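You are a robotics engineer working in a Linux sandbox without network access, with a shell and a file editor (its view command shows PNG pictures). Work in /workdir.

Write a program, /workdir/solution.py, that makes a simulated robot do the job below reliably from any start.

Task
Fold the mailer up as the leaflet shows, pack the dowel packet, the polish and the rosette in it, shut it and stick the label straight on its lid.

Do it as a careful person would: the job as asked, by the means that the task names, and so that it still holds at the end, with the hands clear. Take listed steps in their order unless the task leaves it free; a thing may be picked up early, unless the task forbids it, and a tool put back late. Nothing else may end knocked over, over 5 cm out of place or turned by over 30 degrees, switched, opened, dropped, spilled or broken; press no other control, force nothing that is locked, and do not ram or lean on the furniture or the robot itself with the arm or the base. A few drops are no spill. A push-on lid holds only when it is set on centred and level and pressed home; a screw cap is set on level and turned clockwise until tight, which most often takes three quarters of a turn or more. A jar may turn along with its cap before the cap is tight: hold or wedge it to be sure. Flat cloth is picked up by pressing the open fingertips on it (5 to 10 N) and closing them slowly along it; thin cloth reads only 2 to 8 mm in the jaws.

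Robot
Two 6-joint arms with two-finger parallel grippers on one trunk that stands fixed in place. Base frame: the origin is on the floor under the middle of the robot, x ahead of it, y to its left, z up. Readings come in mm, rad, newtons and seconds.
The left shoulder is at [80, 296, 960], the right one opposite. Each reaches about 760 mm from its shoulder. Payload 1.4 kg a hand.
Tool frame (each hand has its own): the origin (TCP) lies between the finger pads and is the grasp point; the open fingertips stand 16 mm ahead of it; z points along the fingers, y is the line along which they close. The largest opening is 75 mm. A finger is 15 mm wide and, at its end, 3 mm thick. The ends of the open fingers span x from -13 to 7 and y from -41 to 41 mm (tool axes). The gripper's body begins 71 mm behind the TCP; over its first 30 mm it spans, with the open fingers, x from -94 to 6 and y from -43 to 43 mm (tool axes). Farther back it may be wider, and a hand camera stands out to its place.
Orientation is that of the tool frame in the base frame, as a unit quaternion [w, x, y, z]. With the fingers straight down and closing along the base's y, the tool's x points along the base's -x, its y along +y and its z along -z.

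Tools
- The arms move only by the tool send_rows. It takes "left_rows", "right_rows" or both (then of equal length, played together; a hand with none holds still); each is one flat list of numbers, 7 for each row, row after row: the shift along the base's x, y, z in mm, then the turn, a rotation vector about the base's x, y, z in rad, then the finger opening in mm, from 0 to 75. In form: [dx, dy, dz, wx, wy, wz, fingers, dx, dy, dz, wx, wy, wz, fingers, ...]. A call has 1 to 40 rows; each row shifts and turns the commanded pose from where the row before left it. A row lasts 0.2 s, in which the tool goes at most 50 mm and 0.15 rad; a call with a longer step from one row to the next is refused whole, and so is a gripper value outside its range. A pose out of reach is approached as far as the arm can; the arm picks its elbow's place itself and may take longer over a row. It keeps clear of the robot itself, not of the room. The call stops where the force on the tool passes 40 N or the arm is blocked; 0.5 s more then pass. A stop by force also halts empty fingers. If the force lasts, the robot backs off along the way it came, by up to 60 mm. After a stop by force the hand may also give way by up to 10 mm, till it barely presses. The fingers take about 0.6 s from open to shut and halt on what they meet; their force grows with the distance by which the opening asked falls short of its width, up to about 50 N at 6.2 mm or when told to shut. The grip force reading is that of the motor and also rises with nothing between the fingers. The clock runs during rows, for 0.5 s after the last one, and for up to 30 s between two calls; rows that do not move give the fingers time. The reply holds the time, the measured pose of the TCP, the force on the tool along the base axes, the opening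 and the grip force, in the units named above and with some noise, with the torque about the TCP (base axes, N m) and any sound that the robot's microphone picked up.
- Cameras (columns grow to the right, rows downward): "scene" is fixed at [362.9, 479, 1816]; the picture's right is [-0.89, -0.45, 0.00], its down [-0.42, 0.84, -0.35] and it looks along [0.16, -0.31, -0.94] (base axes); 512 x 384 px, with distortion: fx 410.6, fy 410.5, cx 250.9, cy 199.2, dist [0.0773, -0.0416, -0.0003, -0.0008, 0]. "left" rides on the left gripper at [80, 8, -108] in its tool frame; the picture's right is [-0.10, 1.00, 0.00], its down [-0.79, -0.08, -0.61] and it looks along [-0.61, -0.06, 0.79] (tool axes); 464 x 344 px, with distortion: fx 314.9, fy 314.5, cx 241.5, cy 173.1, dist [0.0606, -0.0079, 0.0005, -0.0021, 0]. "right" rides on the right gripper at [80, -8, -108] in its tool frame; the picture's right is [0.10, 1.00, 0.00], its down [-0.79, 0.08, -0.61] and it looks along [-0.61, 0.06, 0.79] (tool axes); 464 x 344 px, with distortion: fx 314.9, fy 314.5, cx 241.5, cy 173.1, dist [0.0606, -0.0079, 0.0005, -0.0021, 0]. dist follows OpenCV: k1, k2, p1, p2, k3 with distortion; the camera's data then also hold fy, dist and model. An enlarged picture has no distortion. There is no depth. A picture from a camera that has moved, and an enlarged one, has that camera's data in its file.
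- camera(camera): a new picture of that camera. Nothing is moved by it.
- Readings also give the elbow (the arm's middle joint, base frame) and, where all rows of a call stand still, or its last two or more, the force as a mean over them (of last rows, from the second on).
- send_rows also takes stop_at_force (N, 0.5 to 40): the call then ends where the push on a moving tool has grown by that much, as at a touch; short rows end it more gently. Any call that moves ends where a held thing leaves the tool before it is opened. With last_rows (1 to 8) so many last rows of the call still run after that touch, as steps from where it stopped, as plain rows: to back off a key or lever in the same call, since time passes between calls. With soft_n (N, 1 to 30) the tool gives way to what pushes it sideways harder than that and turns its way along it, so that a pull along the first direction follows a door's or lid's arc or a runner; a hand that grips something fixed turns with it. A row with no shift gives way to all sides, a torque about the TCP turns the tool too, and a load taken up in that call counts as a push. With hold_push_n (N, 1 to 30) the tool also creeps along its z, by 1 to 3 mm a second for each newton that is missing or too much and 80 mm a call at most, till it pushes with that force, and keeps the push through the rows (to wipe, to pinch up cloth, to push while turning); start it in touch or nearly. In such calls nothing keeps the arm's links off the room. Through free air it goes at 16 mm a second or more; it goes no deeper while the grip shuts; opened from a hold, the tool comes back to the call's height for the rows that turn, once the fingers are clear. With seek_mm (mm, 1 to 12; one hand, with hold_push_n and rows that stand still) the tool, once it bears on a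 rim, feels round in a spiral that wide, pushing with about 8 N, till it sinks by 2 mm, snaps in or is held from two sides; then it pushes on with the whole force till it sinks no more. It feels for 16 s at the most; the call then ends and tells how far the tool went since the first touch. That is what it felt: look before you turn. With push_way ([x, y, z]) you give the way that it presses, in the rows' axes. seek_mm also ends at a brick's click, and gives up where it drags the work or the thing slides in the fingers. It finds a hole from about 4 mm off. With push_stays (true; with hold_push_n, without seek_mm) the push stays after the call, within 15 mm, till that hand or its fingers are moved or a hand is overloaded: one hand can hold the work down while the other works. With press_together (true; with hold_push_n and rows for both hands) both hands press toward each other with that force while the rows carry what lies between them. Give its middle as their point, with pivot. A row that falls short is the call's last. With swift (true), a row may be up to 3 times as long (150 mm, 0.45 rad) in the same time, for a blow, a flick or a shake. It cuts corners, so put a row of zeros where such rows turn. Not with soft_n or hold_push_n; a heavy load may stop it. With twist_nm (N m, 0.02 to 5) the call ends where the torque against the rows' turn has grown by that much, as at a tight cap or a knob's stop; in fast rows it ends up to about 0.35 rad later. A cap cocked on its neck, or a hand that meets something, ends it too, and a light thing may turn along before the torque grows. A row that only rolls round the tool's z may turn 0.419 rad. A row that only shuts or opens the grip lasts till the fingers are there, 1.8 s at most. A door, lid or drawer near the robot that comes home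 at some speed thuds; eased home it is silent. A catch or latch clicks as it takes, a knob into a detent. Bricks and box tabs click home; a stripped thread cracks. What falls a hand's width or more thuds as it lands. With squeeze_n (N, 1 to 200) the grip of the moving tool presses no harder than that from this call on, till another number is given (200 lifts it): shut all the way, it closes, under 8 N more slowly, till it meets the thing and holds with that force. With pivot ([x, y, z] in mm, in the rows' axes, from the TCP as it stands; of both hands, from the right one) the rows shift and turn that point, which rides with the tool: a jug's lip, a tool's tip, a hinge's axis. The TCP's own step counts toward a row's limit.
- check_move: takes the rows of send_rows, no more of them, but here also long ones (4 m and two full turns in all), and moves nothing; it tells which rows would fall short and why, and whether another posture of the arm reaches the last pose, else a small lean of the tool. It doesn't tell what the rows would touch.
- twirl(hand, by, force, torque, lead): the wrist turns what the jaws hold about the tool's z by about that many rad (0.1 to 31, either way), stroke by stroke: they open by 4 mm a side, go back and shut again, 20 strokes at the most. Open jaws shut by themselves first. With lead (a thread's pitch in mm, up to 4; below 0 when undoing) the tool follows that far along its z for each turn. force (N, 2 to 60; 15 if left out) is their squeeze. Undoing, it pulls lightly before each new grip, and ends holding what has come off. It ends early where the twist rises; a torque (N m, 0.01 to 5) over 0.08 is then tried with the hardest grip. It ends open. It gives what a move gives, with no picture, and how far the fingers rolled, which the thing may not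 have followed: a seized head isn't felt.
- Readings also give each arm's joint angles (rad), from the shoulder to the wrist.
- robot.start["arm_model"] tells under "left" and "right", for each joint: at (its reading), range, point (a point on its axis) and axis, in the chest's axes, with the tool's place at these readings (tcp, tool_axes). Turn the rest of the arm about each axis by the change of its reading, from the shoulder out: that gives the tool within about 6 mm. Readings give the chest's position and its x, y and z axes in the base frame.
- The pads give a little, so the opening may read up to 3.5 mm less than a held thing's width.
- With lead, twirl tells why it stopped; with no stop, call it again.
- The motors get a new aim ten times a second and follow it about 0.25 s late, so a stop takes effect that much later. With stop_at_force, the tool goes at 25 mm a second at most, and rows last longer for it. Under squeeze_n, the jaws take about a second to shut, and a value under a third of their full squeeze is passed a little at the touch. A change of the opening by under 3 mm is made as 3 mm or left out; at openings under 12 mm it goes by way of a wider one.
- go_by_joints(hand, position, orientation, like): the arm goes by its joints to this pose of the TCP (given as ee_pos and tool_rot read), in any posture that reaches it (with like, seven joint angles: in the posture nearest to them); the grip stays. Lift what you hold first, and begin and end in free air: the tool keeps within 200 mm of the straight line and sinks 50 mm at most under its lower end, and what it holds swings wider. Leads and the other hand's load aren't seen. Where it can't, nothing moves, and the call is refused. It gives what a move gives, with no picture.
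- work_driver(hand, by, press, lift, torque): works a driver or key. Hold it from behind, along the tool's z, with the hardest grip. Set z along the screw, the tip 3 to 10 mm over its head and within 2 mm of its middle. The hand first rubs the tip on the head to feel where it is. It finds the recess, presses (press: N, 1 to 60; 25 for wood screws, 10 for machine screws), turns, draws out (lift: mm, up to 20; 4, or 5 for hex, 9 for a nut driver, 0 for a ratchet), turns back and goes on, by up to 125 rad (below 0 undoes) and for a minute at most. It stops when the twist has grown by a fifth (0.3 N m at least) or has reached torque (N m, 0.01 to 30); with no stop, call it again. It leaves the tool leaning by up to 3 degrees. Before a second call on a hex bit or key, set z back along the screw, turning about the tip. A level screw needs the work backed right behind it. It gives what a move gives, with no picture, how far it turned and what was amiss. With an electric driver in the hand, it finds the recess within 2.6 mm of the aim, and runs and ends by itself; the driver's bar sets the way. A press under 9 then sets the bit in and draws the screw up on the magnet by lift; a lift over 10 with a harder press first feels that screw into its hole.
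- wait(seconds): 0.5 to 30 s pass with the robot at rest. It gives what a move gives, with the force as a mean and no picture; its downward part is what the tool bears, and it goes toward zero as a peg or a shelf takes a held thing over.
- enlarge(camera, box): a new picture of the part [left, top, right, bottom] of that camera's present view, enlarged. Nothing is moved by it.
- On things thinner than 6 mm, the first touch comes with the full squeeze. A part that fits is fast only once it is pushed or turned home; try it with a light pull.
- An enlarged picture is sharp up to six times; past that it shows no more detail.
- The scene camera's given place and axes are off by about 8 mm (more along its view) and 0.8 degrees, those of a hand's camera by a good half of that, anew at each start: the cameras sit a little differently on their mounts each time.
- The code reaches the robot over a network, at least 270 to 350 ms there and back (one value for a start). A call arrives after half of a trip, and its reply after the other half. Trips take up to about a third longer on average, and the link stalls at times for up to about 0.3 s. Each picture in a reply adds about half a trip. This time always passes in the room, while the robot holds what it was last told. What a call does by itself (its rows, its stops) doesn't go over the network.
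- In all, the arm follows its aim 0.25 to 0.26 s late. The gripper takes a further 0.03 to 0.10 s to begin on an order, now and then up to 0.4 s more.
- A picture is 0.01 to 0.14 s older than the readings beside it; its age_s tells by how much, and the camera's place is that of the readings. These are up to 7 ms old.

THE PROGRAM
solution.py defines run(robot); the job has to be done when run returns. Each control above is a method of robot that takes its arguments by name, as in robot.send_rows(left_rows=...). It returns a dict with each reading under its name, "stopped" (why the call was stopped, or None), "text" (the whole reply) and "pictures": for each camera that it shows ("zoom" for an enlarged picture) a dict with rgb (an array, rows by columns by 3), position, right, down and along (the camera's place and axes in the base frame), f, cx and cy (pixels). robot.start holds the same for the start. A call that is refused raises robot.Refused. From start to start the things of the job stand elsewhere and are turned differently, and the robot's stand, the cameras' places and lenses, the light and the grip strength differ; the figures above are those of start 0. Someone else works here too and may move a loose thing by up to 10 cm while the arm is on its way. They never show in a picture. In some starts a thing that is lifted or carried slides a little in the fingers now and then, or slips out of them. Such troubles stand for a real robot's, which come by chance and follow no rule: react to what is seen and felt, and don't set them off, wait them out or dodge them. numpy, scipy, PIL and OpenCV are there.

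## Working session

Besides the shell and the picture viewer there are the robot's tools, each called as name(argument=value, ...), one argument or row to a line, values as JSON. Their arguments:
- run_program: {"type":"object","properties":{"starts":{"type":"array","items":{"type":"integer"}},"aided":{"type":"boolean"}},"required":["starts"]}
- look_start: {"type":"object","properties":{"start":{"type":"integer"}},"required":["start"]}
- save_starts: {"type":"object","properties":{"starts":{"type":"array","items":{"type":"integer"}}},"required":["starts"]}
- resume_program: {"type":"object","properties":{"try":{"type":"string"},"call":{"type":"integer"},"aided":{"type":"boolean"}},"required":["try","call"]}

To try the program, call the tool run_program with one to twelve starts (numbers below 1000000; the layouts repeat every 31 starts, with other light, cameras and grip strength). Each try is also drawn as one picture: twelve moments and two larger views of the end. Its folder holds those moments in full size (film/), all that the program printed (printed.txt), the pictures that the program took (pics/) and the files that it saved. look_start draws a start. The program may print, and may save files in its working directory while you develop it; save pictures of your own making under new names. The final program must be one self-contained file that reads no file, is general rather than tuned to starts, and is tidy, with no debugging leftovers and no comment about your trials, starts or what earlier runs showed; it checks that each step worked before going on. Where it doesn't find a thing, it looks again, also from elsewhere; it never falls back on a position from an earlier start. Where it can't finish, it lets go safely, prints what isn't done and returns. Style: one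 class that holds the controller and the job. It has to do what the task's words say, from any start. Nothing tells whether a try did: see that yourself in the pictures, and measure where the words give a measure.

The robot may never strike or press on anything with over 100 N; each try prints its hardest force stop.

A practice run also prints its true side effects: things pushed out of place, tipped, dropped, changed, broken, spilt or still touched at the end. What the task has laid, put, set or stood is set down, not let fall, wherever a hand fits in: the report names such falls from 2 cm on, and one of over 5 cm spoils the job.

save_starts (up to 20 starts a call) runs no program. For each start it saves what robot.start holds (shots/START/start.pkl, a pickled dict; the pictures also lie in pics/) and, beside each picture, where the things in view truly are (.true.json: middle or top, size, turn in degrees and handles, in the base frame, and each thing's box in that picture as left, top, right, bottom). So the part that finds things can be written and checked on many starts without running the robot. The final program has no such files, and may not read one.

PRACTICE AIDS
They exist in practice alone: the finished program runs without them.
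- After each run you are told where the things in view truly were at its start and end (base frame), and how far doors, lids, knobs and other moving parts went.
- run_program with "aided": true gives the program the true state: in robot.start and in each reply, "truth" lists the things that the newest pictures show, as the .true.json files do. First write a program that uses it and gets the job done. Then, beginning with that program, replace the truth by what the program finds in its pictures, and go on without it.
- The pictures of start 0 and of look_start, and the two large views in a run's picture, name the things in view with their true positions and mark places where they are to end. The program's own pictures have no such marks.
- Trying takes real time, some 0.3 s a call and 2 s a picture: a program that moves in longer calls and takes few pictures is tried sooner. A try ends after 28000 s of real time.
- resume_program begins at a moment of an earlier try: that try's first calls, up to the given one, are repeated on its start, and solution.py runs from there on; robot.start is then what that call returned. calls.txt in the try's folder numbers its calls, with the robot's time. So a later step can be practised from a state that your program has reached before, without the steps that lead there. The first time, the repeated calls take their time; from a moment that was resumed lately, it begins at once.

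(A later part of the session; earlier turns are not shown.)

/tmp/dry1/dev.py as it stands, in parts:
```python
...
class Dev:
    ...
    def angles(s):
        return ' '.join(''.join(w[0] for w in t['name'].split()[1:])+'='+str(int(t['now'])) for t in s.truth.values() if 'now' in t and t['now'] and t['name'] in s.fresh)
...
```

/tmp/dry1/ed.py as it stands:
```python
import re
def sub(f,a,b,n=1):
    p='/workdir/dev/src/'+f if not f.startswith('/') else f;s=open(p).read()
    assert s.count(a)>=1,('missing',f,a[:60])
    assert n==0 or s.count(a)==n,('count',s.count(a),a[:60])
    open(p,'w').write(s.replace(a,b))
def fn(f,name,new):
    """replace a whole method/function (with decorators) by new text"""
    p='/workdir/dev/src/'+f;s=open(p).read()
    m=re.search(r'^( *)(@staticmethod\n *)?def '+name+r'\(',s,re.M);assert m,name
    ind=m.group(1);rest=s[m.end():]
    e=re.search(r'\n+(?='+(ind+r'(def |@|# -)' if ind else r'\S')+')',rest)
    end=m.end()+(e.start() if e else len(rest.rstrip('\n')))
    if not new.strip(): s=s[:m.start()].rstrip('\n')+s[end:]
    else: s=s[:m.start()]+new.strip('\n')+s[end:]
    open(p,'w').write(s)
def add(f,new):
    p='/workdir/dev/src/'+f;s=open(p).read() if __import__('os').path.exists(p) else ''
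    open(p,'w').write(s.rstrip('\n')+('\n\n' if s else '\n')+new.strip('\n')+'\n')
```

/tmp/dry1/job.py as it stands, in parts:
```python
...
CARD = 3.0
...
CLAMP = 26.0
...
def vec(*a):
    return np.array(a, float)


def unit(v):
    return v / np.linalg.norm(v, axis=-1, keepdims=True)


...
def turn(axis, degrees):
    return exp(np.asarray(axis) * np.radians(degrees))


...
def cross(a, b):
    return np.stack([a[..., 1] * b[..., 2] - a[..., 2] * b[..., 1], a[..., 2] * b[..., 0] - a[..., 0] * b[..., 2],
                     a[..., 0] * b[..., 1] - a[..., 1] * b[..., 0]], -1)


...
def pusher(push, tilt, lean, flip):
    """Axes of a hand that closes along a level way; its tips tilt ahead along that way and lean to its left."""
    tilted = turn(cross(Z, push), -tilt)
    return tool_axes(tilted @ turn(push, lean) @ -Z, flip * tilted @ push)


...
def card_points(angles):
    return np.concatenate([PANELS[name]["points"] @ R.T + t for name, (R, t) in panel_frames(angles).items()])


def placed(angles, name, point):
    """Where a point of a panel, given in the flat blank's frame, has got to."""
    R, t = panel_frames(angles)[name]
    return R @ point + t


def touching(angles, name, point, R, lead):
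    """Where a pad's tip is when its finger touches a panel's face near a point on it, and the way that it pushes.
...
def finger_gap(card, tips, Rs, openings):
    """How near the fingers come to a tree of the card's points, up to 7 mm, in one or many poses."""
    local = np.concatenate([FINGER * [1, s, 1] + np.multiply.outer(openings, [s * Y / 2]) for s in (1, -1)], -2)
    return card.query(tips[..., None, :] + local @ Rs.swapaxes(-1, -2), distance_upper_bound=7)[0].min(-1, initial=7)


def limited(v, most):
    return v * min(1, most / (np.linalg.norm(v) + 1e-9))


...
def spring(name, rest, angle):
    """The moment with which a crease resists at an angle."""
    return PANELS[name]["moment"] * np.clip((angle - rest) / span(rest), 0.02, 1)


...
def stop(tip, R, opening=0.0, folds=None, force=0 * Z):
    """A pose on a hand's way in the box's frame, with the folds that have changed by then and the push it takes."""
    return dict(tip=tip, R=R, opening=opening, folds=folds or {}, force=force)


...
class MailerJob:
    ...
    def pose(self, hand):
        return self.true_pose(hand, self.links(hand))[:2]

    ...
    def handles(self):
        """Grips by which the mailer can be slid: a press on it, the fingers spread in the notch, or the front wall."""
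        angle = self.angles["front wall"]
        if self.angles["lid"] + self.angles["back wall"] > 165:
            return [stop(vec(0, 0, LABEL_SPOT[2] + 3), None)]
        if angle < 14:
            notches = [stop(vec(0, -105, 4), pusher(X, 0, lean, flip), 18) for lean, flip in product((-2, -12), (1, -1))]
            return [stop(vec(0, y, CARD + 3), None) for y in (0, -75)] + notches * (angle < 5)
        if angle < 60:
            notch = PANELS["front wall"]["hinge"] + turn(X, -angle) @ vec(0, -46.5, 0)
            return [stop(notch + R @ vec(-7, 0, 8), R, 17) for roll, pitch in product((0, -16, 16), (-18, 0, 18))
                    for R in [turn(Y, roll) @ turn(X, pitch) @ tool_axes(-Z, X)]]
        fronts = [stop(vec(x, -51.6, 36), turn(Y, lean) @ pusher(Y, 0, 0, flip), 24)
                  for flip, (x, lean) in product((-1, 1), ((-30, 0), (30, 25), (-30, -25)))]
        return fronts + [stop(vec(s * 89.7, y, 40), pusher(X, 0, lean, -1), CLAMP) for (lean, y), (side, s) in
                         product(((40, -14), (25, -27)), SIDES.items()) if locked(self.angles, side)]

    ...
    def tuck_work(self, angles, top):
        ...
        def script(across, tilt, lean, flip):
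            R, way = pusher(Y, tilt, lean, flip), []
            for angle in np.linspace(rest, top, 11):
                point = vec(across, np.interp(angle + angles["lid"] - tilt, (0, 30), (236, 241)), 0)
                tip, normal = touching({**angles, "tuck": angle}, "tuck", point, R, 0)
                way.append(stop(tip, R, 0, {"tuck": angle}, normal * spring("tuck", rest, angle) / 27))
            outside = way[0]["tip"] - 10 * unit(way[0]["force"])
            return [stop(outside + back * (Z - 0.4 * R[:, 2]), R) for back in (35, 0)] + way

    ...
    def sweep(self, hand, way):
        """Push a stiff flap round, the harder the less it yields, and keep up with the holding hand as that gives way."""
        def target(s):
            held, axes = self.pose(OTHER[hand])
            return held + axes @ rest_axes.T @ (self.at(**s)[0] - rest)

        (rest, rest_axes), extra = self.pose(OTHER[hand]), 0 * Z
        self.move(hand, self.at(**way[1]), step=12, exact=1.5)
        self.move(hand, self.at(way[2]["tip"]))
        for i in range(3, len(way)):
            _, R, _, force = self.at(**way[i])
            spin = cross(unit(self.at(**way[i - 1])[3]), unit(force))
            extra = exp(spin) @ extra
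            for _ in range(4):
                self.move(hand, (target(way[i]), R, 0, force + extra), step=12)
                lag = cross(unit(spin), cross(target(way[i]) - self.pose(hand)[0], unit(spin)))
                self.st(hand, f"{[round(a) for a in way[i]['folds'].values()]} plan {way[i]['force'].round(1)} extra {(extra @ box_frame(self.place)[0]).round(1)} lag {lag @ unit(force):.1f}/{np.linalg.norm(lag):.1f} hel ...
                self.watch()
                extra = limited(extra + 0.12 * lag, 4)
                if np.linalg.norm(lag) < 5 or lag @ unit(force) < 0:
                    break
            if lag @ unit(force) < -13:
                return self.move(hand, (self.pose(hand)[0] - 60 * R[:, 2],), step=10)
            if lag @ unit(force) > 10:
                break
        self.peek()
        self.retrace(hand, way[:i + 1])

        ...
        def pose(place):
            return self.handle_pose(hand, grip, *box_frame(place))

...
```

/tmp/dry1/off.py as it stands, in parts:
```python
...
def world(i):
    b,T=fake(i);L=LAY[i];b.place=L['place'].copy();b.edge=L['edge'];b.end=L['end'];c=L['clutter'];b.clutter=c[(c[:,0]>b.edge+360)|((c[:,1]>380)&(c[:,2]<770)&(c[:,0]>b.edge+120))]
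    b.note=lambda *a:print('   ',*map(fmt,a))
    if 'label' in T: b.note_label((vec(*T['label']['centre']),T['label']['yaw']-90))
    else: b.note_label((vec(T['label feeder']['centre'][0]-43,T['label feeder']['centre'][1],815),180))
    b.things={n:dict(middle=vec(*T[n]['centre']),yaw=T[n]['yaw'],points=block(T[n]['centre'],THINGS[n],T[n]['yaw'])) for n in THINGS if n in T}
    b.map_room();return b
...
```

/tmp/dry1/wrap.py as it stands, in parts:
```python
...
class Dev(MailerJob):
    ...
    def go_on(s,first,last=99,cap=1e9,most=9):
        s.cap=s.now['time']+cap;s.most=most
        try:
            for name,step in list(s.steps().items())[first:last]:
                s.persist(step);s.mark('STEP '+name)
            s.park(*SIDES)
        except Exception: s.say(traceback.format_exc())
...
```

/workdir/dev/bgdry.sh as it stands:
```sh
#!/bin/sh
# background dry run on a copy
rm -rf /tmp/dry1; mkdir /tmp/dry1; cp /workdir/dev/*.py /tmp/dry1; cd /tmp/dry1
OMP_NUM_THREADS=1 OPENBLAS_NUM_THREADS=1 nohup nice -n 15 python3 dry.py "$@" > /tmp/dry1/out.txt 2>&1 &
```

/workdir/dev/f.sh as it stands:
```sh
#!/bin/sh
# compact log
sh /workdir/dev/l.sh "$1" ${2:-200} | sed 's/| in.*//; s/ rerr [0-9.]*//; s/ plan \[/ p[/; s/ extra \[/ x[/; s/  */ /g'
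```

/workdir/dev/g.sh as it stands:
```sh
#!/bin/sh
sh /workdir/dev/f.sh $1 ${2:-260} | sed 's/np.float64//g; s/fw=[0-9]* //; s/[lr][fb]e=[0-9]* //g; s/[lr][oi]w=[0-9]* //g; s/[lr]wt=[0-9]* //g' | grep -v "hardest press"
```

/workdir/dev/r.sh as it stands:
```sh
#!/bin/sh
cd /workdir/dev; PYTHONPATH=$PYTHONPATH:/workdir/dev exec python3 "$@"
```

```bash
cd /workdir/dev; sh g.sh 079 | cut -c1-250 | tail -120; cat /tmp/dry1/out.txt
```

```text
/workdir/runs/079_start20
[927] left [-0.0, -0.0, 0.1, 0.0, 0.3, 0.4]
[927] right [-0.0, 0.0, 0.5, 0.0, -0.0, 0.1]
[928] match 1 75.8 250.0 []
[928] seen [451.9, 133.8, -110.1] bw=90 l=12 | true (([455.0, 136.0, 743.0], -109.0), ([451.0, 138.0, 741.0], -109.0)) 1.0
[928] fold fold the tuck None
[929] best 280.6 4 40
[929] target [391.9, 103.8, -102.6] ('left', 5, array([ 391.93624525, 103.8100751 , -102.55701479]))
[931] refine left [0.3, -2.9, -2.1] 149.3 209
[933] taken l tipM [-90.5, -13.4, 40.1] err [-0.8, 0.6, 0.1] F [-1.7, -1.2, -0.2] g 8.7
[934] slid l tipM [-89.4, -14.2, 39.0] err [0.3, -0.2, -1.0] F [-0.7, 1.0, -0.8] g 8.7
[935] slid l tipM [-89.6, -13.8, 39.0] err [0.1, 0.2, -1.0] F [-0.1, 1.6, -0.4] g 8.7
[939] match 1 73.4 221.6 []
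[939] seen [391.9, 103.5, -102.9] bw=90 l=12 | true (([395.0, 105.0, 743.0], -102.0), ([391.0, 106.0, 741.0], -102.0)) 0.6
[939] MARK relocated t 2737.1
[939] fold fold the tuck 9.0
[939] plan right (3.0, 0, 35, 30, -1) 9.0 [-66.0, 44.1, 94.1] [0.7, 0.1, -0.7] [0.0, -1.0, -0.2] 26.0 0.0
[941] refine left [-1.5, 0.4, -2.5] 100.4 169
[943] hold l tipM [-66.3, 43.9, 93.6] err [-0.3, -0.2, -0.5] F [0.8, 0.2, 0.6] g 2.2
[946] refine right [1.0, -0.2, 0.2] 65.6 70
[952] [16] p[ 0. -3.8 -2. ] x[0. 0. 0.] lag 0.1/4.5 held [-0.6 -6.4 -1. ] r tipM [-1.9, 22.1, 179.9] err [-1.3, -4.3, -5.3] F [-2.3, 4.2, 0.9] g 0.0
[953] [32] p[ 0. -3.1 -2.9] x[-0. -0.4 0.4] lag 1.3/5.5 held [-1. -8.8 -1.9] r tipM [-2.5, 9.0, 174.8] err [-1.6, 2.0, -3.7] F [-2.6, 5.6, 2.2] g 0.0
[954] [32] p[ 0. -3.1 -2.9] x[ 0. -0.9 0.8] lag -3.1/4.0 held [-0.9 -9.3 -2. ] r tipM [-2.8, 3.5, 173.8] err [-1.8, -0.9, -4.1] F [-4.4, 5.0, 0.8] g 0.0
[955] [48] p[ 0. -2.2 -3.7] x[ 0. -1.2 1. ] lag 3.6/6.8 held [-1.3 -9.5 -2.5] r tipM [-2.7, 1.1, 172.1] err [-1.4, 6.4, -0.0] F [-3.4, 5.3, 2.4] g 0.0
[956] [48] p[ 0. -2.2 -3.7] x[ 0. -2. 0.9] lag 0.9/5.8 held [ -1.3 -10.2 -2.6] r tipM [-3.6, -1.1, 169.7] err [-2.3, 4.6, -2.2] F [0.3, 6.0, 4.7] g 0.0
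[957] [48] p[ 0. -2.2 -3.7] x[-0. -2.6 1.2] lag 0.7/5.7 held [ -1.3 -11.2 -2.7] r tipM [-3.4, -2.2, 169.5] err [-2.0, 4.3, -2.4] F [-1.5, 6.2, 1.7] g 0.0
[958] [48] p[ 0. -2.2 -3.7] x[-0. -3.3 1.5] lag 3.1/5.6 held [ -1.3 -11.6 -2.8] r tipM [-3.6, -2.1, 172.0] err [-2.4, 5.3, 0.2] F [-3.0, 6.7, 1.1] g 0.0
[959] [64] p[ 0. -1.1 -4.1] x[-0. -4. 0.3] lag 7.6/10.1 held [ -1.7 -11.4 -2.9] r tipM [-3.7, -5.2, 168.8] err [-2.1, 8.1, 5.8] F [-1.4, 6.5, 3.9] g 0.0
[960] [64] p[ 0. -1.1 -4.1] x[-0. -4. -0.3] lag 4.0/6.7 held [ -1.6 -11.9 -3. ] r tipM [-4.3, -7.9, 165.6] err [-2.6, 5.7, 2.5] F [-0.3, 6.2, 6.1] g 0.0
[961] [64] p[ 0. -1.1 -4.1] x[-0. -4. -0.5] lag 4.0/6.2 held [ -1.6 -11.9 -3. ] r tipM [-3.6, -8.4, 165.7] err [-2.0, 5.6, 2.7] F [-2.2, 7.8, 4.8] g 0.0
[962] [64] p[ 0. -1.1 -4.1] x[-0. -3.9 -0.7] lag 0.4/2.9 held [ -1.6 -11.9 -3. ] r tipM [-3.6, -11.2, 162.7] err [-2.0, 2.8, -0.3] F [0.2, 5.4, 6.2] g 0.0
[963] [80] p[ 0. 0.1 -4.3] x[ 0. -3.6 -1.7] lag -3.6/5.4 held [ -1.7 -10.4 -3. ] r tipM [-3.5, -18.9, 149.6] err [-1.8, -2.7, -3.6] F [-2.1, 3.2, 5.3] g 0.0
[964] [96] p[ 0. 1.3 -4.1] x[ 0. -2.7 -2. ] lag -34.0/49.0 held [-0.1 -1.5 0.4] r tipM [15.6, -29.4, 103.3] err [17.3, -15.0, -39.6] F [0.4, 0.2, 0.6] g 0.0
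[969] MARK done t 2815.1
[971] match 1 78.6 239.6 []
[971] seen [393.9, 102.5, -102.8] bw=90 l=15 t=48 | true (([397.0, 104.0, 743.0], -102.0), ([393.0, 105.0, 741.0], -102.0)) 1.5
[971] MARK fold the tuck t 2820.2
[971] fold fold the tuck 9.5
[971] plan right (1.5, 0, 35, 15, -1) 9.5 [-66.0, 42.0, 93.6] [0.8, 0.1, -0.6] [0.0, -1.0, -0.2] 26.0 0.0
[973] refine left [-1.6, 0.5, -2.9] 83.1 148
[978] hold l tipM [-66.1, 41.2, 91.6] err [-0.1, -0.8, -2.0] F [-1.5, 2.0, 0.0] g 2.2
[981] refine right [0.9, 0.2, 0.1] 113.5 148
[984] [59] p[ 0. -0.3 -1.1] x[0. 0. 0.] lag 0.1/1.7 held [-0.4 -0.1 -0.2] r tipM [0.1, -5.5, 164.4] err [0.3, 1.5, -0.6] F [0.2, 0.6, 1.3] g 0.0
[985] [70] p[ 0. -0.2 -2.3] x[ 0. -0.2 0. ] lag 0.7/2.0 held [-0.8 -0.3 -1.2] r tipM [-0.3, -7.5, 157.4] err [0.2, 1.7, -0.4] F [-0.1, 0.6, 3.7] g 0.0
[986] [82] p[ 0. 0.4 -3.5] x[ 0. -0.4 -0.1] lag -0.5/2.5 held [-1.1 -0.9 -2.4] r tipM [-0.9, -8.3, 148.2] err [-0.1, 1.8, -1.4] F [-0.7, 0.8, 3.7] g 0.0
[987] [93] p[ 0. 1.3 -4.1] x[ 0. -0.7 -0.2] lag -2.6/6.0 held [-1.1 -1.2 -2.5] r tipM [0.8, -4.3, 140.0] err [1.9, 5.5, -1.0] F [0.3, -0.3, 4.6] g 0.0
[988] [104] p[ 0. 2. -3.8] x[ 0. -1.3 -0.4] lag -0.2/2.0 held [-1.3 -1.2 -2.6] r tipM [-0.9, -6.1, 134.5] err [0.3, 1.7, 0.7] F [0.3, 0.6, 5.9] g 0.0
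[989] [115] p[ 0. 2.7 -3.3] x[ 0. -1.4 -0.8] lag -0.3/2.6 held [-1.3 -1.1 -2.4] r tipM [-0.3, -2.3, 128.9] err [1.0, 2.0, 1.5] F [-0.3, -0.9, 5.4] g 0.0
[990] [126] p[ 0. 3.3 -2.7] x[ 0. -1.5 -1.3] lag -1.6/1.7 held [-1.4 -0.8 -2.4] r tipM [-0.1, 1.9, 121.4] err [1.2, 1.8, -0.8] F [-0.1, -2.6, 5.6] g 0.0
[991] [138] p[ 0. 3.8 -2. ] x[ 0. -1.4 -1.5] lag -2.4/5.5 held [-1.4 0.1 -2.1] r tipM [1.3, 6.6, 112.3] err [2.7, 0.6, -5.4] F [1.9, -3.3, 2.0] g 0.0
[992] [149] p[ 0. 4.1 -1.2] x[ 0. -1.2 -1.1] lag 3.6/11.0 held [-1.5 3.4 -0.3] r tipM [2.1, 9.9, 107.3] err [3.4, -3.3, -7.3] F [1.8, -3.8, 0.2] g 0.0
[993] [149] p[ 0. 4.1 -1.2] x[ 0. -0.4 -0. ] lag -1.4/9.9 held [-1.4 4.9 3.7] r tipM [2.7, 16.4, 110.4] err [4.3, -0.0, -5.7] F [1.3, -4.1, -1.3] g 0.0
[994] [160] p[ 0. 4.3 -0.4] x[ 0. -0.4 1.1] lag -0.0/10.0 held [-0.7 7. 10.8] r tipM [3.1, 26.0, 115.2] err [4.5, 1.1, -3.1] F [2.2, -4.3, -3.0] g 0.0
[995] peek bw=90 lw=0 l=11 t=152 
[1000] MARK done t 2894.7
[1002] match 1 78.5 240.7 []
[1002] seen [402.6, 99.7, -101.2] bw=90 l=15 t=60 | true (([406.0, 101.0, 743.0], -101.0), ([402.0, 102.0, 741.0], -101.0)) 1.2
[1002] MARK fold the tuck t 2899.6
[1002] fold fold the tuck 12.6
[1002] plan right (1.5, 30, 35, 0, -1) 12.6 [-66.0, 42.1, 93.6] [0.8, 0.1, -0.6] [0.0, -1.0, -0.2] 26.0 0.0
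[1004] refine left [-1.8, 0.4, -2.9] 85.2 152
[1007] hold l tipM [-65.8, 41.8, 94.2] err [0.2, -0.3, 0.5] F [1.1, -1.8, 0.7] g 2.2
[1010] refine right [0.5, -1.9, -0.9] 136.7 189
[1016] [70] p[ 0. -0.1 -0.9] x[0. 0. 0.] lag -3.2/3.2 held [ 0.2 0.4 -0.1] r tipM [30.7, -8.3, 153.5] err [0.4, 0.5, -3.2] F [-3.2, 1.3, 0.4] g 0.0
[1017] [80] p[ 0. 0.1 -1.8] x[ 0. -0.1 0.4] lag -1.0/1.1 held [ 0.3 0.4 -0.3] r tipM [30.6, -8.8, 148.9] err [0.4, 0.3, -1.2] F [-2.4, 0.8, 1.4] g 0.0
[1018] [90] p[ 0. 0.7 -2.6] x[ 0. -0.2 0.5] lag -1.4/1.9 held [ 0.4 0.3 -0.4] r tipM [30.5, -9.3, 141.5] err [0.2, -0.9, -1.7] F [0.0, -0.1, 1.2] g 0.0
[1019] [100] p[ 0. 1.5 -3.2] x[ 0. -0.2 0.6] lag -2.6/2.6 held [ 0.4 0.6 -0.8] r tipM [31.5, -5.7, 133.8] err [1.1, 0.9, -2.9] F [-0.3, -0.8, 2.4] g 0.0
[1020] [110] p[ 0. 2.4 -3.5] x[ 0. -0.5 0.9] lag -1.1/1.1 held [ 0.1 2.6 -2.1] r tipM [31.5, -0.6, 128.2] err [1.1, 2.6, -2.2] F [0.4, -1.0, 3.0] g 0.0
[1021] [120] p[ 0. 3. -3.1] x[ 0. -0.7 0.9] lag -2.1/2.1 held [ 0.2 3. -2. ] r tipM [32.0, 4.6, 123.0] err [1.9, 2.1, -1.1] F [0.8, -1.5, 2.6] g 0.0
[1022] [130] p[ 0. 3.5 -2.5] x[ 0. -1.1 0.8] lag 0.4/1.4 held [ 0.2 4.3 -1.5] r tipM [32.1, 9.1, 121.8] err [1.9, 1.8, 1.8] F [-0.5, -2.7, 2.0] g 0.0
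[1023] [140] p[ 0. 3.9 -1.9] x[ 0. -1.2 0.5] lag 0.2/2.2 held [ 0.2 5.1 -1.3] r tipM [32.9, 15.4, 119.3] err [2.7, 1.6, 2.3] F [2.6, -3.8, 1.3] g 0.0
[1024] [150] p[ 0. 4.1 -1.2] x[ 0. -1.3 -0. ] lag 2.1/3.1 held [ 0.1 6.6 -0.9] r tipM [29.5, 20.4, 117.8] err [-0.7, 0.1, 3.2] F [2.3, -3.3, 2.6] g 0.0
[1025] [160] p[ 0. 4.3 -0.4] x[ 0. -1.1 -0.6] lag 1.2/1.3 held [-0.3 7.3 -1.2] r tipM [31.2, 27.3, 112.6] err [1.2, -0.5, -0.7] F [2.7, -4.4, -0.7] g 0.0
[1026] peek bw=90 lw=0 l=13 t=156 
[1031] MARK done t 2974.1
[1033] match 1 79.4 242.2 []
[1033] seen [409.9, 94.5, -100.7] bw=90 l=15 t=64 | true (([413.0, 96.0, 743.0], -100.0), ([409.0, 97.0, 741.0], -100.0)) 1.2
[1033] MARK fold the tuck t 2979.0
[1033] fold fold the tuck 13.9
[1033] Traceback (most recent call last):
 File "/workdir/dev/wrap.py", line 82, in go_on
 s.persist(step);s.mark('STEP '+name)
 ~~~~~~~~~^^^^^^
 File "/workdir/dev/job.py", line 2485, in persist
 if not step():
 ~~~~^^
 File "/workdir/dev/job.py", line 2350, in fold_once
 self.begin(name)
 ~~~~~~~~~~^^^^^^
 File "/workdir/dev/wrap.py", line 87, in begin
 if s.tries[name]>getattr(s,'most',9): raise TimeoutError('tries '+name)
 ^^^^^^^^^^^^^^^^^^^^^^^^^^^^^^^^^
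TimeoutError: tries fold the tuck

0  @1[517, 227, 8]  ltfw:l -10  rtfw:r 11  ltl:l -0  rtbw:l -0  rtfw:r -10 @2[396, 242, -89]  titlbe:l -5  titlfe:l 9  titrbe:r -3  titrfe:r 13  stbwu:r 12  stfwu:l 9  ltlow:l 9  ctlow:l 9  ltrow:r 11  ctrow:r 9  rtlow:l 8  rtrow:r 9 <futt> @1[397, 182, -74] <ptdp> <ptp> <ptr>  ftt:r 8  ftlw:l 13  ftrw:r 5  stl:l 9 <stm> <ttl> <liotl>  :l 15 <pio>  | 1880s cpu 150
1  @2[409, 209, 13]  ltfw:l 6  rtfw:r 9  ltl:l 12 @1[454, 194, -9]  rtbw:l -4  rtfw:r 3 @1[334, 269, 81]  titlbe:r -5  titlfe:r 10  titrbe:l 8  titrfe:l 7  stbwu:l 9 FAIL the mailer offers no hold by which to slide it ['fold_once', 'relocate', 'routes']  | 788s cpu 158
2   ltfw:l 4  rtfw:r 13  ltl:l 13  rtbw:l -3 @2[404, -22, 249]  rtfw:r -2  titlbe:l -3  titlfe:l 13  titrbe:r 11  titrfe:r 13  stbwu:r 12  stfwu:r 13  ltlow:l 11  ctlow:l 8  ltrow:r 7 FAIL the mailer offers no hold by which to slide it ['fold_once', 'relocate', 'routes']  | 1020s cpu 104
3  @1[450, 208, 5]  ltfw:l -11  rtfw:r 11  ltl:l 12  rtbw:l -6  rtfw:r -11 @1[360, 178, 95]  titlbe:r -1  titlfe:r 10  titrbe:l 13  titrfe:l 13  stbwu:r 13  stfwu:l -1  ltlow:r 11  ltrow:l 11  ctrow:l 1 FAIL the mailer offers no hold by which to slide it ['fold_once', 'relocate', 'routes']  | 994s cpu 158
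4  @2[433, 194, -111]  ltfw:l -10  rtfw:l 9 FAIL there is no place at which the hands reach the mailer ['fold_once', 'relocate']  | 194s cpu 58
5   ltfw:l -0  rtfw:l 4  ltl:r 13 @1[526, 135, 36]  rtbw:l 8 @0[526, 135, 36]
```

```bash
cd /workdir/dev; ls ../runs/079*/ | tr '\n' ' '; python3 mont.py 079 'p0{970,971,995}*' 3 500 2>/dev/null; cat mont.py; cat src/45_inspect.py
```

```text
calls.txt film film.png log.txt p0928s.pic p0928s.png p0929s.pic p0929s.png p0931l.pic p0931l.png p0939s.pic p0939s.png p0941l.pic p0941l.png p0946r.pic p0946r.png p0971s.pic p0971s.png p0973l.pic p0973l.png p0981r.pic p0981r.png p0995s.pic p0995s.png p1002s.pic p1002s.png p1004l.pic p1004l.png p1010r.pic p1010r.png p1026s.pic p1026s.png p1033s.pic p1033s.png pics printed.txt solution.py st_1000.pkl st_1002.pkl st_1031.pkl st_1033.pkl st_939.pkl st_969.pkl st_971.pkl import sys,cv2,numpy as np,glob,os
# mont.py run pattern cols width
d=sorted(glob.glob('/workdir/runs/*'))[-1] if sys.argv[1]=='-' else glob.glob(f'/workdir/runs/{sys.argv[1]}*')[0]
fs=[f for p in sys.argv[2].split(',') for f in sorted(glob.glob(d+'/'+p+'.png'))];n=int(sys.argv[3]);w=int(sys.argv[4])
ims=[]
for f in fs:
    i=cv2.resize(cv2.imread(f),(w,w*3//4),interpolation=cv2.INTER_AREA if w<464 else cv2.INTER_CUBIC)
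    i=(255*(i/255.)**.75).astype(np.uint8)
    cv2.putText(i,os.path.basename(f)[:-4],(3,14),0,.5,(0,255,255),1);ims.append(i)
while len(ims)%n: ims.append(ims[0]*0)
cv2.imwrite('/workdir/pics/a.png',np.vstack([np.hstack(ims[i:i+n]) for i in range(0,len(ims),n)]))
print(d,len(fs))

    # ---------------------------------------------------------------- inspecting the folds

    def likeness(self, pics, fit):
        """How well a fit explains the pictures' edges and their card-coloured parts."""
        total, frames = (fit["hit"] - 0.5).sum(), panel_frames(fit["angles"])
        for pic, (eye, R) in zip(pics, fit["cameras"]):
            if "card" not in pic:
                uv = np.argwhere(pic["hidden"][::7, ::7] == 0)[:, ::-1] * 7.0
                _, red, yellow = self.tints(pic)
                card = np.clip(np.minimum(red / 0.08, yellow / 0.12), 0, 1)
                pic["card"] = rays(uv, pic) @ pic["R"], sample(card, uv) - 0.5
            total += 0.6 * pic["card"][1][cast(eye, pic["card"][0] @ R.T, frames)[0] >= 0].sum()
        return total

    def match(self, pics, starts, names):
        """The fit that explains the pictures best; where a panel fits badly, its crease is tried at other angles."""
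        def attempt(start, reaches, shift):
            angles, caught = dict(start["angles"]), []
            for side in SIDES:
                angles.update(side_wall(side, angles[f"{side} outer wall"], bend_of(angles, side)))
                if locked(angles, side):
                    angles.update(side_wall(side, 89, 178), **dict.fromkeys(row_and_ears(side), 89))
                    caught += [*row_and_ears(side), f"{side} inner wall"]
            if len(caught) == 8:
                angles.update({"front wall": 89.5, "back wall": 89.5})
                caught += ["front wall", "back wall"]
            hinges = {name: 5 if name in names else 2.5 for name in creases if name not in caught and (
                name in names or max(abs(angles[n]) for n in (name, name.replace("inner wall", "wall top"))) > 3)}
            fit = self.fit_edges(pics, reaches, shift, hinges, {**start, "angles": angles})
            return {**fit, "score": self.likeness(pics, fit)}

        creases = [name for name in NAMES[1:] if not name.endswith("top")]
        best = max((attempt(start, (16, 10, 6, 3, 2), (6, 2)) for start in starts), key=lambda fit: fit["score"])
        for name in creases * 2:
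            own, carried = best["hit"][best["panel"] == NAMES.index(name)], best["hit"][RIDES[name][best["panel"]]]
            if all(hits.sum() >= 0.6 * len(hits) - 1 for hits in (own, carried)) and (len(own) > 5 or name not in names):
                continue
            lever = ((RIM[RIDES[name][OWNER]] - PANELS[name]["hinge"]) @ PANELS[name]["out"]).max()
            angles = np.arange(-12 * name.endswith("ear"), 116, np.clip(1100 / lever, 7, 16))
            if name.endswith("inner wall"):
                angles = np.arange(0, 181, 15) - best["angles"][name.replace("inner wall", "wall top")]
            fits = [attempt({**best, "angles": {**best["angles"], name: a}}, (9, 3), (1, 0.3)) for a in angles]
            fit = attempt(max(fits, key=lambda fit: fit["score"]), (9, 5, 3, 2), (3, 1))
            if fit["score"] > best["score"] + 3:
                best = fit
        return attempt(best, (3, 2), (3, 1))

    def viewpoints(self, names):
        """Hands and postures from which these flaps show their angles well, the best first."""
        M, origin = box_frame(self.place)
        frames, groups = panel_frames(self.angles), {True: [], False: []}
        for name, (R, t) in frames.items():
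            rim = PANELS[name]["rim"][::3] @ R.T + t
            groups[bool(set(PANELS[name]["chain"]) & set(names))].append(np.c_[rim, np.tile(R[:, 2], (len(rim), 1))])
        anchor = np.concatenate(groups[False])
        flaps, found = np.concatenate(groups[True] or [anchor]), []
        liking = (0, 1, 1, 0.3) if names else (0, 0.5, 0.9, 1)
        for hand in sorted(SIDES.keys() - self.carried):
            q, eyes, Rs = self.views(hand, origin + M @ flaps[:, :3].mean(0), 40, (250, 430), 2000)
            eyes, Rs = (eyes - origin) @ M, M.T @ Rs
            sights = flaps[:, :3] - eyes[:, None]
            facing = np.abs(dot(unit(sights), flaps[:, 3:]))
            worth = self.in_view(hand, flaps[:, :3], eyes, Rs) * np.interp(facing, (0.2, 0.4, 0.75, 1), liking)
            worth *= np.interp(np.linalg.norm(sights, axis=-1), (250, 500), (1, 0.4))
            worth *= (0.3 + np.minimum(self.in_view(hand, anchor[:, :3], eyes, Rs).mean(1), 0.7))[:, None]
            for i in np.argsort(-worth.mean(1))[:25]:
                clear = cast(eyes[i], sights[i], frames)[1] > 0.96
                found.append(((worth[i] * clear).mean() - 0.03 * np.abs(q[i] - self.aim[hand]).max(), hand, q[i]))
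        return [view[1:] for view in sorted(found, key=lambda view: -view[0])]

    def inspect(self, *outcomes):
        """Find the mailer's place and folds, from above and if need be with a hand's camera; outcomes are guesses."""
        names, tried = list({name for outcome in outcomes for name in outcome if not name.endswith("top")}), []
        starts = [dict(place=self.place, angles={**self.angles, **outcome}) for outcome in (*outcomes, {})]
        self.park(*SIDES)
        pics = [self.zoom(box_frame(self.place)[1] + 30 * Z, 560)]
        fit = max((self.fit_edges(pics, (16, 10, 6, 3, 2), (8, 3), start=start) for start in starts),
                  key=lambda fit: fit["hit"].sum())
        if fit["hit"].mean() < 0.4:
            found = self.find_blank(self.zoom(box_frame(self.place)[1], 900), np.arange(-48, 49, 4) + self.place[2])
            if found is not None:
                starts += [{**start, "place": found} for start in starts]
                pics = [self.zoom(box_frame(found)[1] + 30 * Z, 560)]
        while True:
            fit = self.match(pics, starts, names)
            doubtful = [name for name in names if fit["spread"].get(name, 0) > 2 + 3 * ("inner" in name)
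                        or fit["angles"][name] < 25 and "inner" not in name and not tried
                        or fit["hit"][RIDES[name][fit["panel"]]].sum() < 0.5 * RIDES[name][fit["panel"]].sum()]
            self.note("match", len(pics), fit["hit"].mean() * 100, fit["score"], doubtful)
            if fit["hit"].mean() > 0.5:
                self.place, self.angles = fit["place"], fit["angles"]
                if not doubtful or len(tried) == 2:
                    return
            if len(tried) == 4 or not self.look_over(doubtful, tried):
                if fit["hit"].mean() > 0.5:
                    return
                raise Failure("the mailer cannot be made out")
            pics.append(self.look(tried[-1][0]))
            starts = [fit] + [{**start, "place": self.place} for start in starts[:len(outcomes) + 1]]

    def look_over(self, names, tried):
        """Take a hand's camera to a view of these flaps that is not among those tried."""
        for hand, q in self.viewpoints(names):
            if not any(hand == other and np.abs(q - done).max() < 0.4 for other, done in tried):
                try:
                    self.park(OTHER[hand])
                    self.travel(hand, q, 75)
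                except Failure:
                    continue
                tried.append((hand, q))
                return True
        return False

    def check_unmoved(self):
        """Fail if the scene camera shows the mailer elsewhere than it is thought to be."""
        fit = self.fit_edges([self.zoom(box_frame(self.place)[1] + 30 * Z, 560)], (9, 6, 3, 2), (4, 1.5))
        self.note("unmoved?", fit["hit"].sum(), len(fit["hit"]), fit["place"] - self.place)
        if len(fit["hit"]) > 30 and (fit["hit"].mean() < 0.35 or np.linalg.norm((fit["place"] - self.place) * [1, 1, 2]) > 8):
            raise Failure("the mailer has been moved")

    def refine(self, hand):
        """Till a hand is parked, correct its calibration by how its own camera sees the mailer."""
        pic = self.look(hand)
        fit = self.fit_edges([pic], (14, 9, 6, 4, 3, 2))
        (eye, R), (M, origin), tip = fit["cameras"][0], box_frame(self.place), self.pose(hand)[0]
        error = origin + M @ (eye + R @ ((tip - pic["at"]) @ pic["R"])) - tip
        self.note("refine", hand, error @ M, fit["hit"].sum(), len(fit["hit"]))
        if fit["hit"].sum() < max(20, 0.4 * len(fit["hit"])) or np.linalg.norm(error) > 9:
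            return self.check_unmoved()
        self.fix[hand][6:9] += error
        self.corrected[hand] += error
```

```bash
cd /workdir/dev; cat off.py | head -80; python3 mont.py 079 'p0971s,p0995s,p1002s,p1033s,p1004l,p1010r' 3 512
```

```text
from wrap import *
class Fake:
    class Refused(Exception): pass
    def __init__(s,i): s.start=pickle.load(open(f'/workdir/shots/{i}/start.pkl','rb'))
    def camera(s,camera): return dict(pictures={camera:dict(s.start['pictures'][camera])})
    def enlarge(s,camera,box):
        p=dict(s.start['pictures'][camera]);p['rgb']=p['rgb'];return dict(pictures={'zoom':p})
def fake(i):
    b=MailerJob(Fake(i));T=json.load(open(glob.glob(f'/workdir/shots/{i}/pics/*scene*.true.json')[0]))
    return b,{t['name']:t for t in (T if isinstance(T,list) else T['things'])}
def sheet(ims,n,name='a'):
    ims=list(ims)
    while len(ims)%n: ims.append(ims[0]*0)
    cv2.imwrite(f'/workdir/pics/{name}.png',np.vstack([np.hstack(ims[i:i+n]) for i in range(0,len(ims),n)]))
LAY=pickle.load(open('/workdir/dev/layouts.pkl','rb'))
def world(i):
    b,T=fake(i);L=LAY[i];b.place=L['place'].copy();b.edge=L['edge'];b.end=L['end'];c=L['clutter'];b.clutter=c[(c[:,0]>b.edge+360)|((c[:,1]>380)&(c[:,2]<770)&(c[:,0]>b.edge+120))]
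    b.note=lambda *a:print('   ',*map(fmt,a))
    if 'label' in T: b.note_label((vec(*T['label']['centre']),T['label']['yaw']-90))
    else: b.note_label((vec(T['label feeder']['centre'][0]-43,T['label feeder']['centre'][1],815),180))
    b.things={n:dict(middle=vec(*T[n]['centre']),yaw=T[n]['yaw'],points=block(T[n]['centre'],THINGS[n],T[n]['yaw'])) for n in THINGS if n in T}
    b.map_room();return b
def diag(b,w,place,room=None,top=3):
    M,o=box_frame(place)
    for hand in SIDES:
        q,sl=b.solve(hand,o+w['tip']@M.T,M@w['R']);balls=b.balls(hand,q,w['opening'])
        G=np.stack([b.gaps(balls[:,i],c,place,touch=TOUCH) for i,c in enumerate(w['cards'])],1)
        sp=np.minimum(G.min((1,2)),80*sl.min(1)-2.6)
        for i in np.argsort(-sp)[:top]:
            s_,k=np.unravel_index(G[i].argmin(),G[i].shape);lo,hi=b.chain[hand]['range'].T;j=sl[i].argmin()
            print(hand,i,w.get('settings',[0]*999)[i],'gap',G[i].min().round(1),'stop',s_,'ball',k,HAND[k].tolist() if k<len(HAND) else ARM[k-len(HAND)],'at',((balls[i,s_,k]-o)@M).round(),'slack',sl[i].min().round(2),'stop',j,'joint',np.minimum(q[i,j]-lo,hi-q[i,j]).argmin())
        if w['holds']: print('  holds for',OTHER[hand],len(b.rate(OTHER[hand],w['holds'],place)[0]),'of',len(w['holds']['tip']))
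def diag2(b,work,place,top=4):
    holds=work['holds'];M,origin=box_frame(place)
    for hand in SIDES:
        k,spare,balls=b.rate(hand,work,place)
        if not len(k): continue
        j,free,others=b.rate(OTHER[hand],holds,place)
        if not len(j): continue
        for i in np.argsort(-(np.minimum(spare,15)-work['cost'][k]))[:top]:
            path,radii=balls[i].reshape(-1,3),np.tile(RADII,len(balls[i]))
            D=(cdist(others[:,0].reshape(-1,3),path)-radii).reshape(len(j),len(RADII),-1)-RADII[None,:,None]
            ap=D.min((1,2));n=ap.argmax();a,c=np.unravel_index(D[n].argmin(),D[n].shape)
            press=needed_press(holds['tip'][j,0],work['tip'][k[i]],work['force'][k[i]])
            print(hand,work['settings'][k[i]],'apart',ap[n].round(1),'holder ball',a,'worker stop,ball',divmod(c,len(RADII)),'press',press[n].round(1),press.min().round(1),holds['tip'][j[n],0].round(),holds['R'][j[n],0][:,2].round(2))
/workdir/runs/079_start20 6
```

View /workdir/pics/a.png

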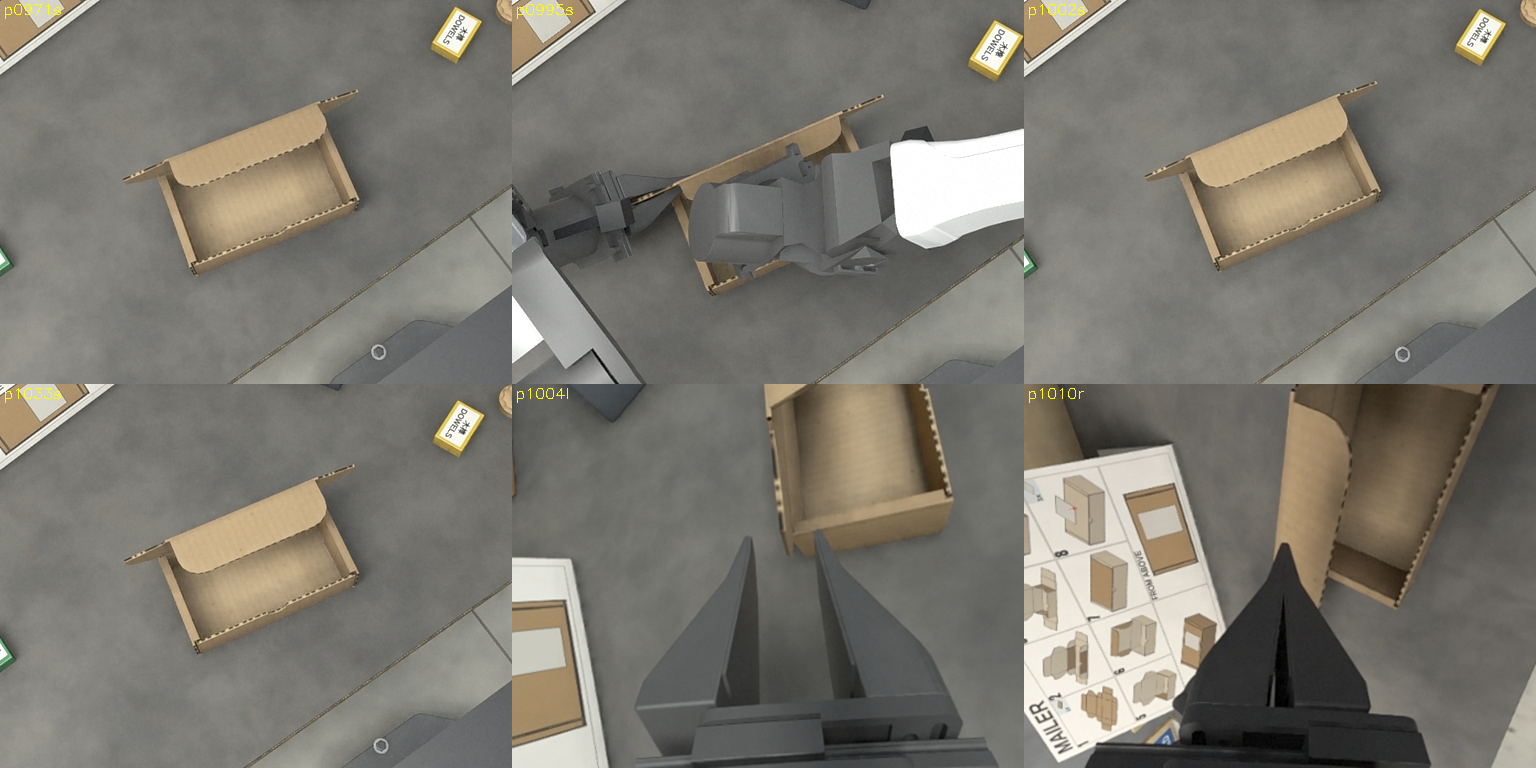

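```bash
cd /workdir/dev; cat /tmp/dry1/out.txt | tail -n +6; cat > /tmp/w3.py <<'E'
from off import *
b=world(2)
for fw in (62,70,76,82,90):
  for ears in (0,92):
    a=dict(b.angles);a.update({'front wall':fw,'back wall':82,'lid':10,**{f'{s} {e} ear':ears for s in SIDES for e in('front','back')}})
    b.angles=a;card=card_points(a);tree=cKDTree(card)
    print(fw,ears,[(round((tree.query(g["tip"] + HAND[22:, :3] @ g["R"].T)[0] - HAND[22:, 4]).min()),round(float(finger_gap(tree,g['tip'],g['R'],g['opening'])),1)) for g in b.handles()])
E
./r.sh /tmp/w3.py
```

```text
5   ltfw:l -0  rtfw:l 4  ltl:r 13 @1[526, 135, 36]  rtbw:l 8 @0[526, 135, 36] @0[526, 135, 36]  rtfw:r -25  titlbe:r -10  titlfe:r -162 0 [(51, 4.6), (50, 3.1), (43, 2.3), (51, 4.6), (43, 2.5), (50, 2.8)]
62 92 [(51, 4.6), (50, 3.1), (43, 2.3), (51, 4.6), (43, 2.5), (50, 2.8)]
70 0 [(51, 0.9), (50, 1.4), (40, 0.9), (51, 1.3), (40, 0.6), (50, 0.9)]
70 92 [(51, 0.9), (50, 1.4), (43, 0.9), (51, 1.3), (43, 0.6), (50, 0.9)]
76 0 [(51, 1.0), (50, 1.1), (39, 0.7), (51, 1.2), (39, 0.7), (50, 1.1)]
76 92 [(51, 1.0), (50, 1.1), (44, 0.7), (51, 1.2), (44, 0.7), (50, 1.1)]
82 0 [(51, 4.8), (50, 4.7), (39, 4.7), (51, 4.9), (39, 4.7), (50, 4.7)]
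82 92 [(51, 4.8), (50, 4.7), (44, 4.7), (51, 4.9), (44, 4.7), (50, 4.7)]
90 0 [(51, 7.0), (50, 7.0), (39, 7.0), (51, 7.0), (39, 7.0), (50, 7.0)]
90 92 [(51, 7.0), (50, 7.0), (46, 7.0), (51, 7.0), (46, 7.0), (50, 7.0)]
```

```bash
cd /workdir/dev; cat > /tmp/e.py <<'E'
from ed import *
sub('50_plan.py','''        fronts = [stop(vec(x, -51.6, 36), turn(Y, lean) @ pusher(Y, 0, 0, flip), 24)
                  for flip, (x, lean) in product((-1, 1), ((-30, 0), (30, 25), (-30, -25)))]
''','''        spots = [(-30, 0, 0), (30, 25, 0), (-30, -25, 0)] + [(30, 0, 90 - angle)] * int(angle < 80)
        fronts = [stop(placed(self.angles, "front wall", vec(x, -95, CARD / 2)) + 8 * R[:, 2], R, CLAMP)
                  for flip, (x, lean, tilt) in product((-1, 1), spots) for R in [pusher(Y, tilt, lean, flip)]]
''')
sub('70_do.py','''                lag = cross(unit(spin), cross(target(way[i]) - self.pose(hand)[0], unit(spin)))
''','''                lag = cross(unit(spin), cross(target(way[i]) - self.pose(hand)[0], unit(spin)))
                outward = unit(cross(force, spin))
''')
sub('70_do.py','''                extra = limited(extra + 0.12 * lag, 4)
                if np.linalg.norm(lag) < 5 or lag @ unit(force) < 0:
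                    break
''','''                extra = limited(extra + 0.12 * lag - outward * max((extra + 0.12 * lag) @ outward - 0.8, 0), 4)
                if lag @ unit(force) < 3:
                    break
''')
sub('60_fold.py','''                point = vec(across, np.interp(angle + angles["lid"] - tilt, (0, 30), (236, 241)), 0)
                tip, normal = touching({**angles, "tuck": angle}, "tuck", point, R, 0)
                way.append(stop(tip, R, 0, {"tuck": angle}, normal * spring("tuck", rest, angle) / 27))''',
'''                tip, normal = touching({**angles, "tuck": angle}, "tuck", vec(across, 237, 0), R, 0)
                way.append(stop(tip, R, 0, {"tuck": angle}, normal * spring("tuck", rest, angle) / 23))''')
sub('45_inspect.py','''                        or fit["angles"][name] < 25 and "inner" not in name and not tried
''','''                        or (fit["angles"][name] < 25 and "inner" not in name or name == "tuck") and not tried
''')
E
./r.sh /tmp/e.py; sh build.sh; ./r.sh /tmp/w3.py; python3 -c "
import sys;sys.path.insert(0,'.')
from job import *
print(pusher(Y,0,25,1)[:,2],(turn(Y,25)@pusher(Y,0,0,1))[:,2],pusher(Y,20,0,1)[:,2])"
```

```text
62 0 [(69, 7.0), (55, 6.8), (39, 6.9), (68, 7.0), (69, 7.0), (39, 6.8), (55, 6.9), (68, 7.0)]
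62 92 [(63, 7.0), (62, 6.8), (38, 4.8), (68, 7.0), (69, 7.0), (38, 4.8), (62, 6.9), (68, 7.0)]
70 0 [(66, 7.0), (55, 7.0), (39, 7.0), (68, 7.0), (66, 7.0), (39, 7.0), (55, 7.0), (68, 7.0)]
70 92 [(66, 7.0), (64, 7.0), (41, 7.0), (68, 7.0), (66, 7.0), (41, 7.0), (64, 7.0), (68, 7.0)]
76 0 [(61, 7.0), (55, 7.0), (39, 7.0), (68, 7.0), (61, 7.0), (39, 7.0), (55, 7.0), (68, 7.0)]
76 92 [(61, 7.0), (60, 7.0), (42, 7.0), (68, 7.0), (61, 7.0), (42, 7.0), (60, 7.0), (68, 7.0)]
82 0 [(57, 7.0), (55, 7.0), (39, 7.0), (57, 7.0), (39, 7.0), (55, 7.0)]
82 92 [(57, 7.0), (56, 7.0), (44, 7.0), (57, 7.0), (44, 7.0), (56, 7.0)]
90 0 [(51, 7.0), (50, 7.0), (39, 7.0), (51, 7.0), (39, 7.0), (50, 7.0)]
90 92 [(51, 7.0), (50, 7.0), (46, 7.0), (51, 7.0), (46, 7.0), (50, 7.0)]
[-0.42261826  0.         -0.90630779] [-0.42261826  0.         -0.90630779] [ 0.          0.34202014 -0.93969262]
```

```bash
cd /workdir/dev; pkill -f dry.py; sh bgdry.sh $(seq 1 30); cat > /workdir/solution.py <<'E'
import sys; sys.path.insert(0,'/workdir/dev')
from wrap import *
def run(robot):
    b=Dev(robot,('079',939));b.tries.clear();b.now=robot.start
    b.watched=('shut the lid','fold the right wing','fold the left wing')
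    b.go_on(5,cap=1200,most=2)
E
```

```text
(no output)
```

resume_program(
  try="079_start20",
  call=939,
  aided=true,
)

```text
start 20: the program ran to its end; ended at 3221 s after 211 calls; force stops 0; side effects: none; picture: runs/080_start20/film.png
truly, at the start (base frame, mm): mailer middle [453.0, 93.0, 741.0], turned -108.0 degrees; dowel packet middle [427.0, -198.0, 750.0], turned 113.0 degrees; mailer inside top [456.0, 92.0, 743.0], turned -108.0 degrees; polish middle [323.0, -365.0, 749.0], turned -75.0 degrees; rosette middle [418.0, -281.0, 749.0], turned 3.0 degrees; label middle [587.0, -159.0, 815.0], turned -59.0 degrees; mailer right front ear middle [346.0, 10.0, 741.0], turned to -0.0 degrees (shut 90.0, open 0.0); mailer front wall middle [378.0, 117.0, 741.0], turned to 0.0 degrees (shut 90.0, open 0.0); mailer right outer wall middle [416.0, -21.0, 741.0], turned to -0.0 degrees (shut 90.0, open 0.0); mailer right wall top middle [407.0, -49.0, 741.0], turned to -0.0 degrees (shut 90.0, open 0.0); mailer right inner wall middle [398.0, -77.0, 741.0], turned to 0.0 degrees (shut 90.0, open 0.0); mailer left front ear middle [413.0, 224.0, 741.0], turned to -0.0 degrees (shut 90.0, open 0.0); mailer right back ear middle [492.0, -37.0, 741.0], turned to 0.0 degrees (shut 90.0, open 0.0); mailer back wall middle [527.0, 70.0, 741.0], turned to -0.0 degrees (shut 90.0, open 0.0); mailer left outer wall middle [489.0, 208.0, 741.0], turned to -0.0 degrees (shut 90.0, open 0.0); label feeder middle [624.0, -137.0, 777.0], turned -59.0 degrees
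truly, at the end (base frame, mm): mailer middle [384.0, 106.0, 741.0], turned -98.0 degrees; dowel packet middle [427.0, -198.0, 750.0], turned 113.0 degrees; polish middle [323.0, -365.0, 749.0], turned -75.0 degrees; rosette middle [418.0, -281.0, 749.0], turned 3.0 degrees; label middle [587.0, -159.0, 815.0], turned -59.0 degrees; hinge packet middle [455.0, 485.0, 749.0], turned -98.0 degrees; glide packet middle [500.0, 390.0, 750.0], turned -86.0 degrees
truly, parts that move: mailer right front ear turns from 90 (shut) to 0 (open) degrees: -0 at the start, -0 to -0 on the way, -0 at the end; mailer front wall turns from 90 (shut) to 0 (open) degrees: 0 at the start, 0 to 89.6 on the way, 89.3 at the end; mailer right outer wall turns from 90 (shut) to 0 (open) degrees: -0 at the start, -0 to 90.5 on the way, 89.6 at the end; mailer right wall top turns from 90 (shut) to 0 (open) degrees: -0 at the start, -0 to 80.6 on the way, 80.1 at the end; mailer right inner wall turns from 90 (shut) to 0 (open) degrees: 0 at the start, 0 to 100.3 on the way, 99 at the end; mailer left front ear turns from 90 (shut) to 0 (open) degrees: -0 at the start, -0 to 90 on the way, 89.4 at the end; mailer right back ear turns from 90 (shut) to 0 (open) degrees: 0 at the start, 0 to 89.4 on the way, 89.4 at the end; mailer back wall turns from 90 (shut) to 0 (open) degrees: -0 at the start, -0 to 91.5 on the way, 91.1 at the end
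```

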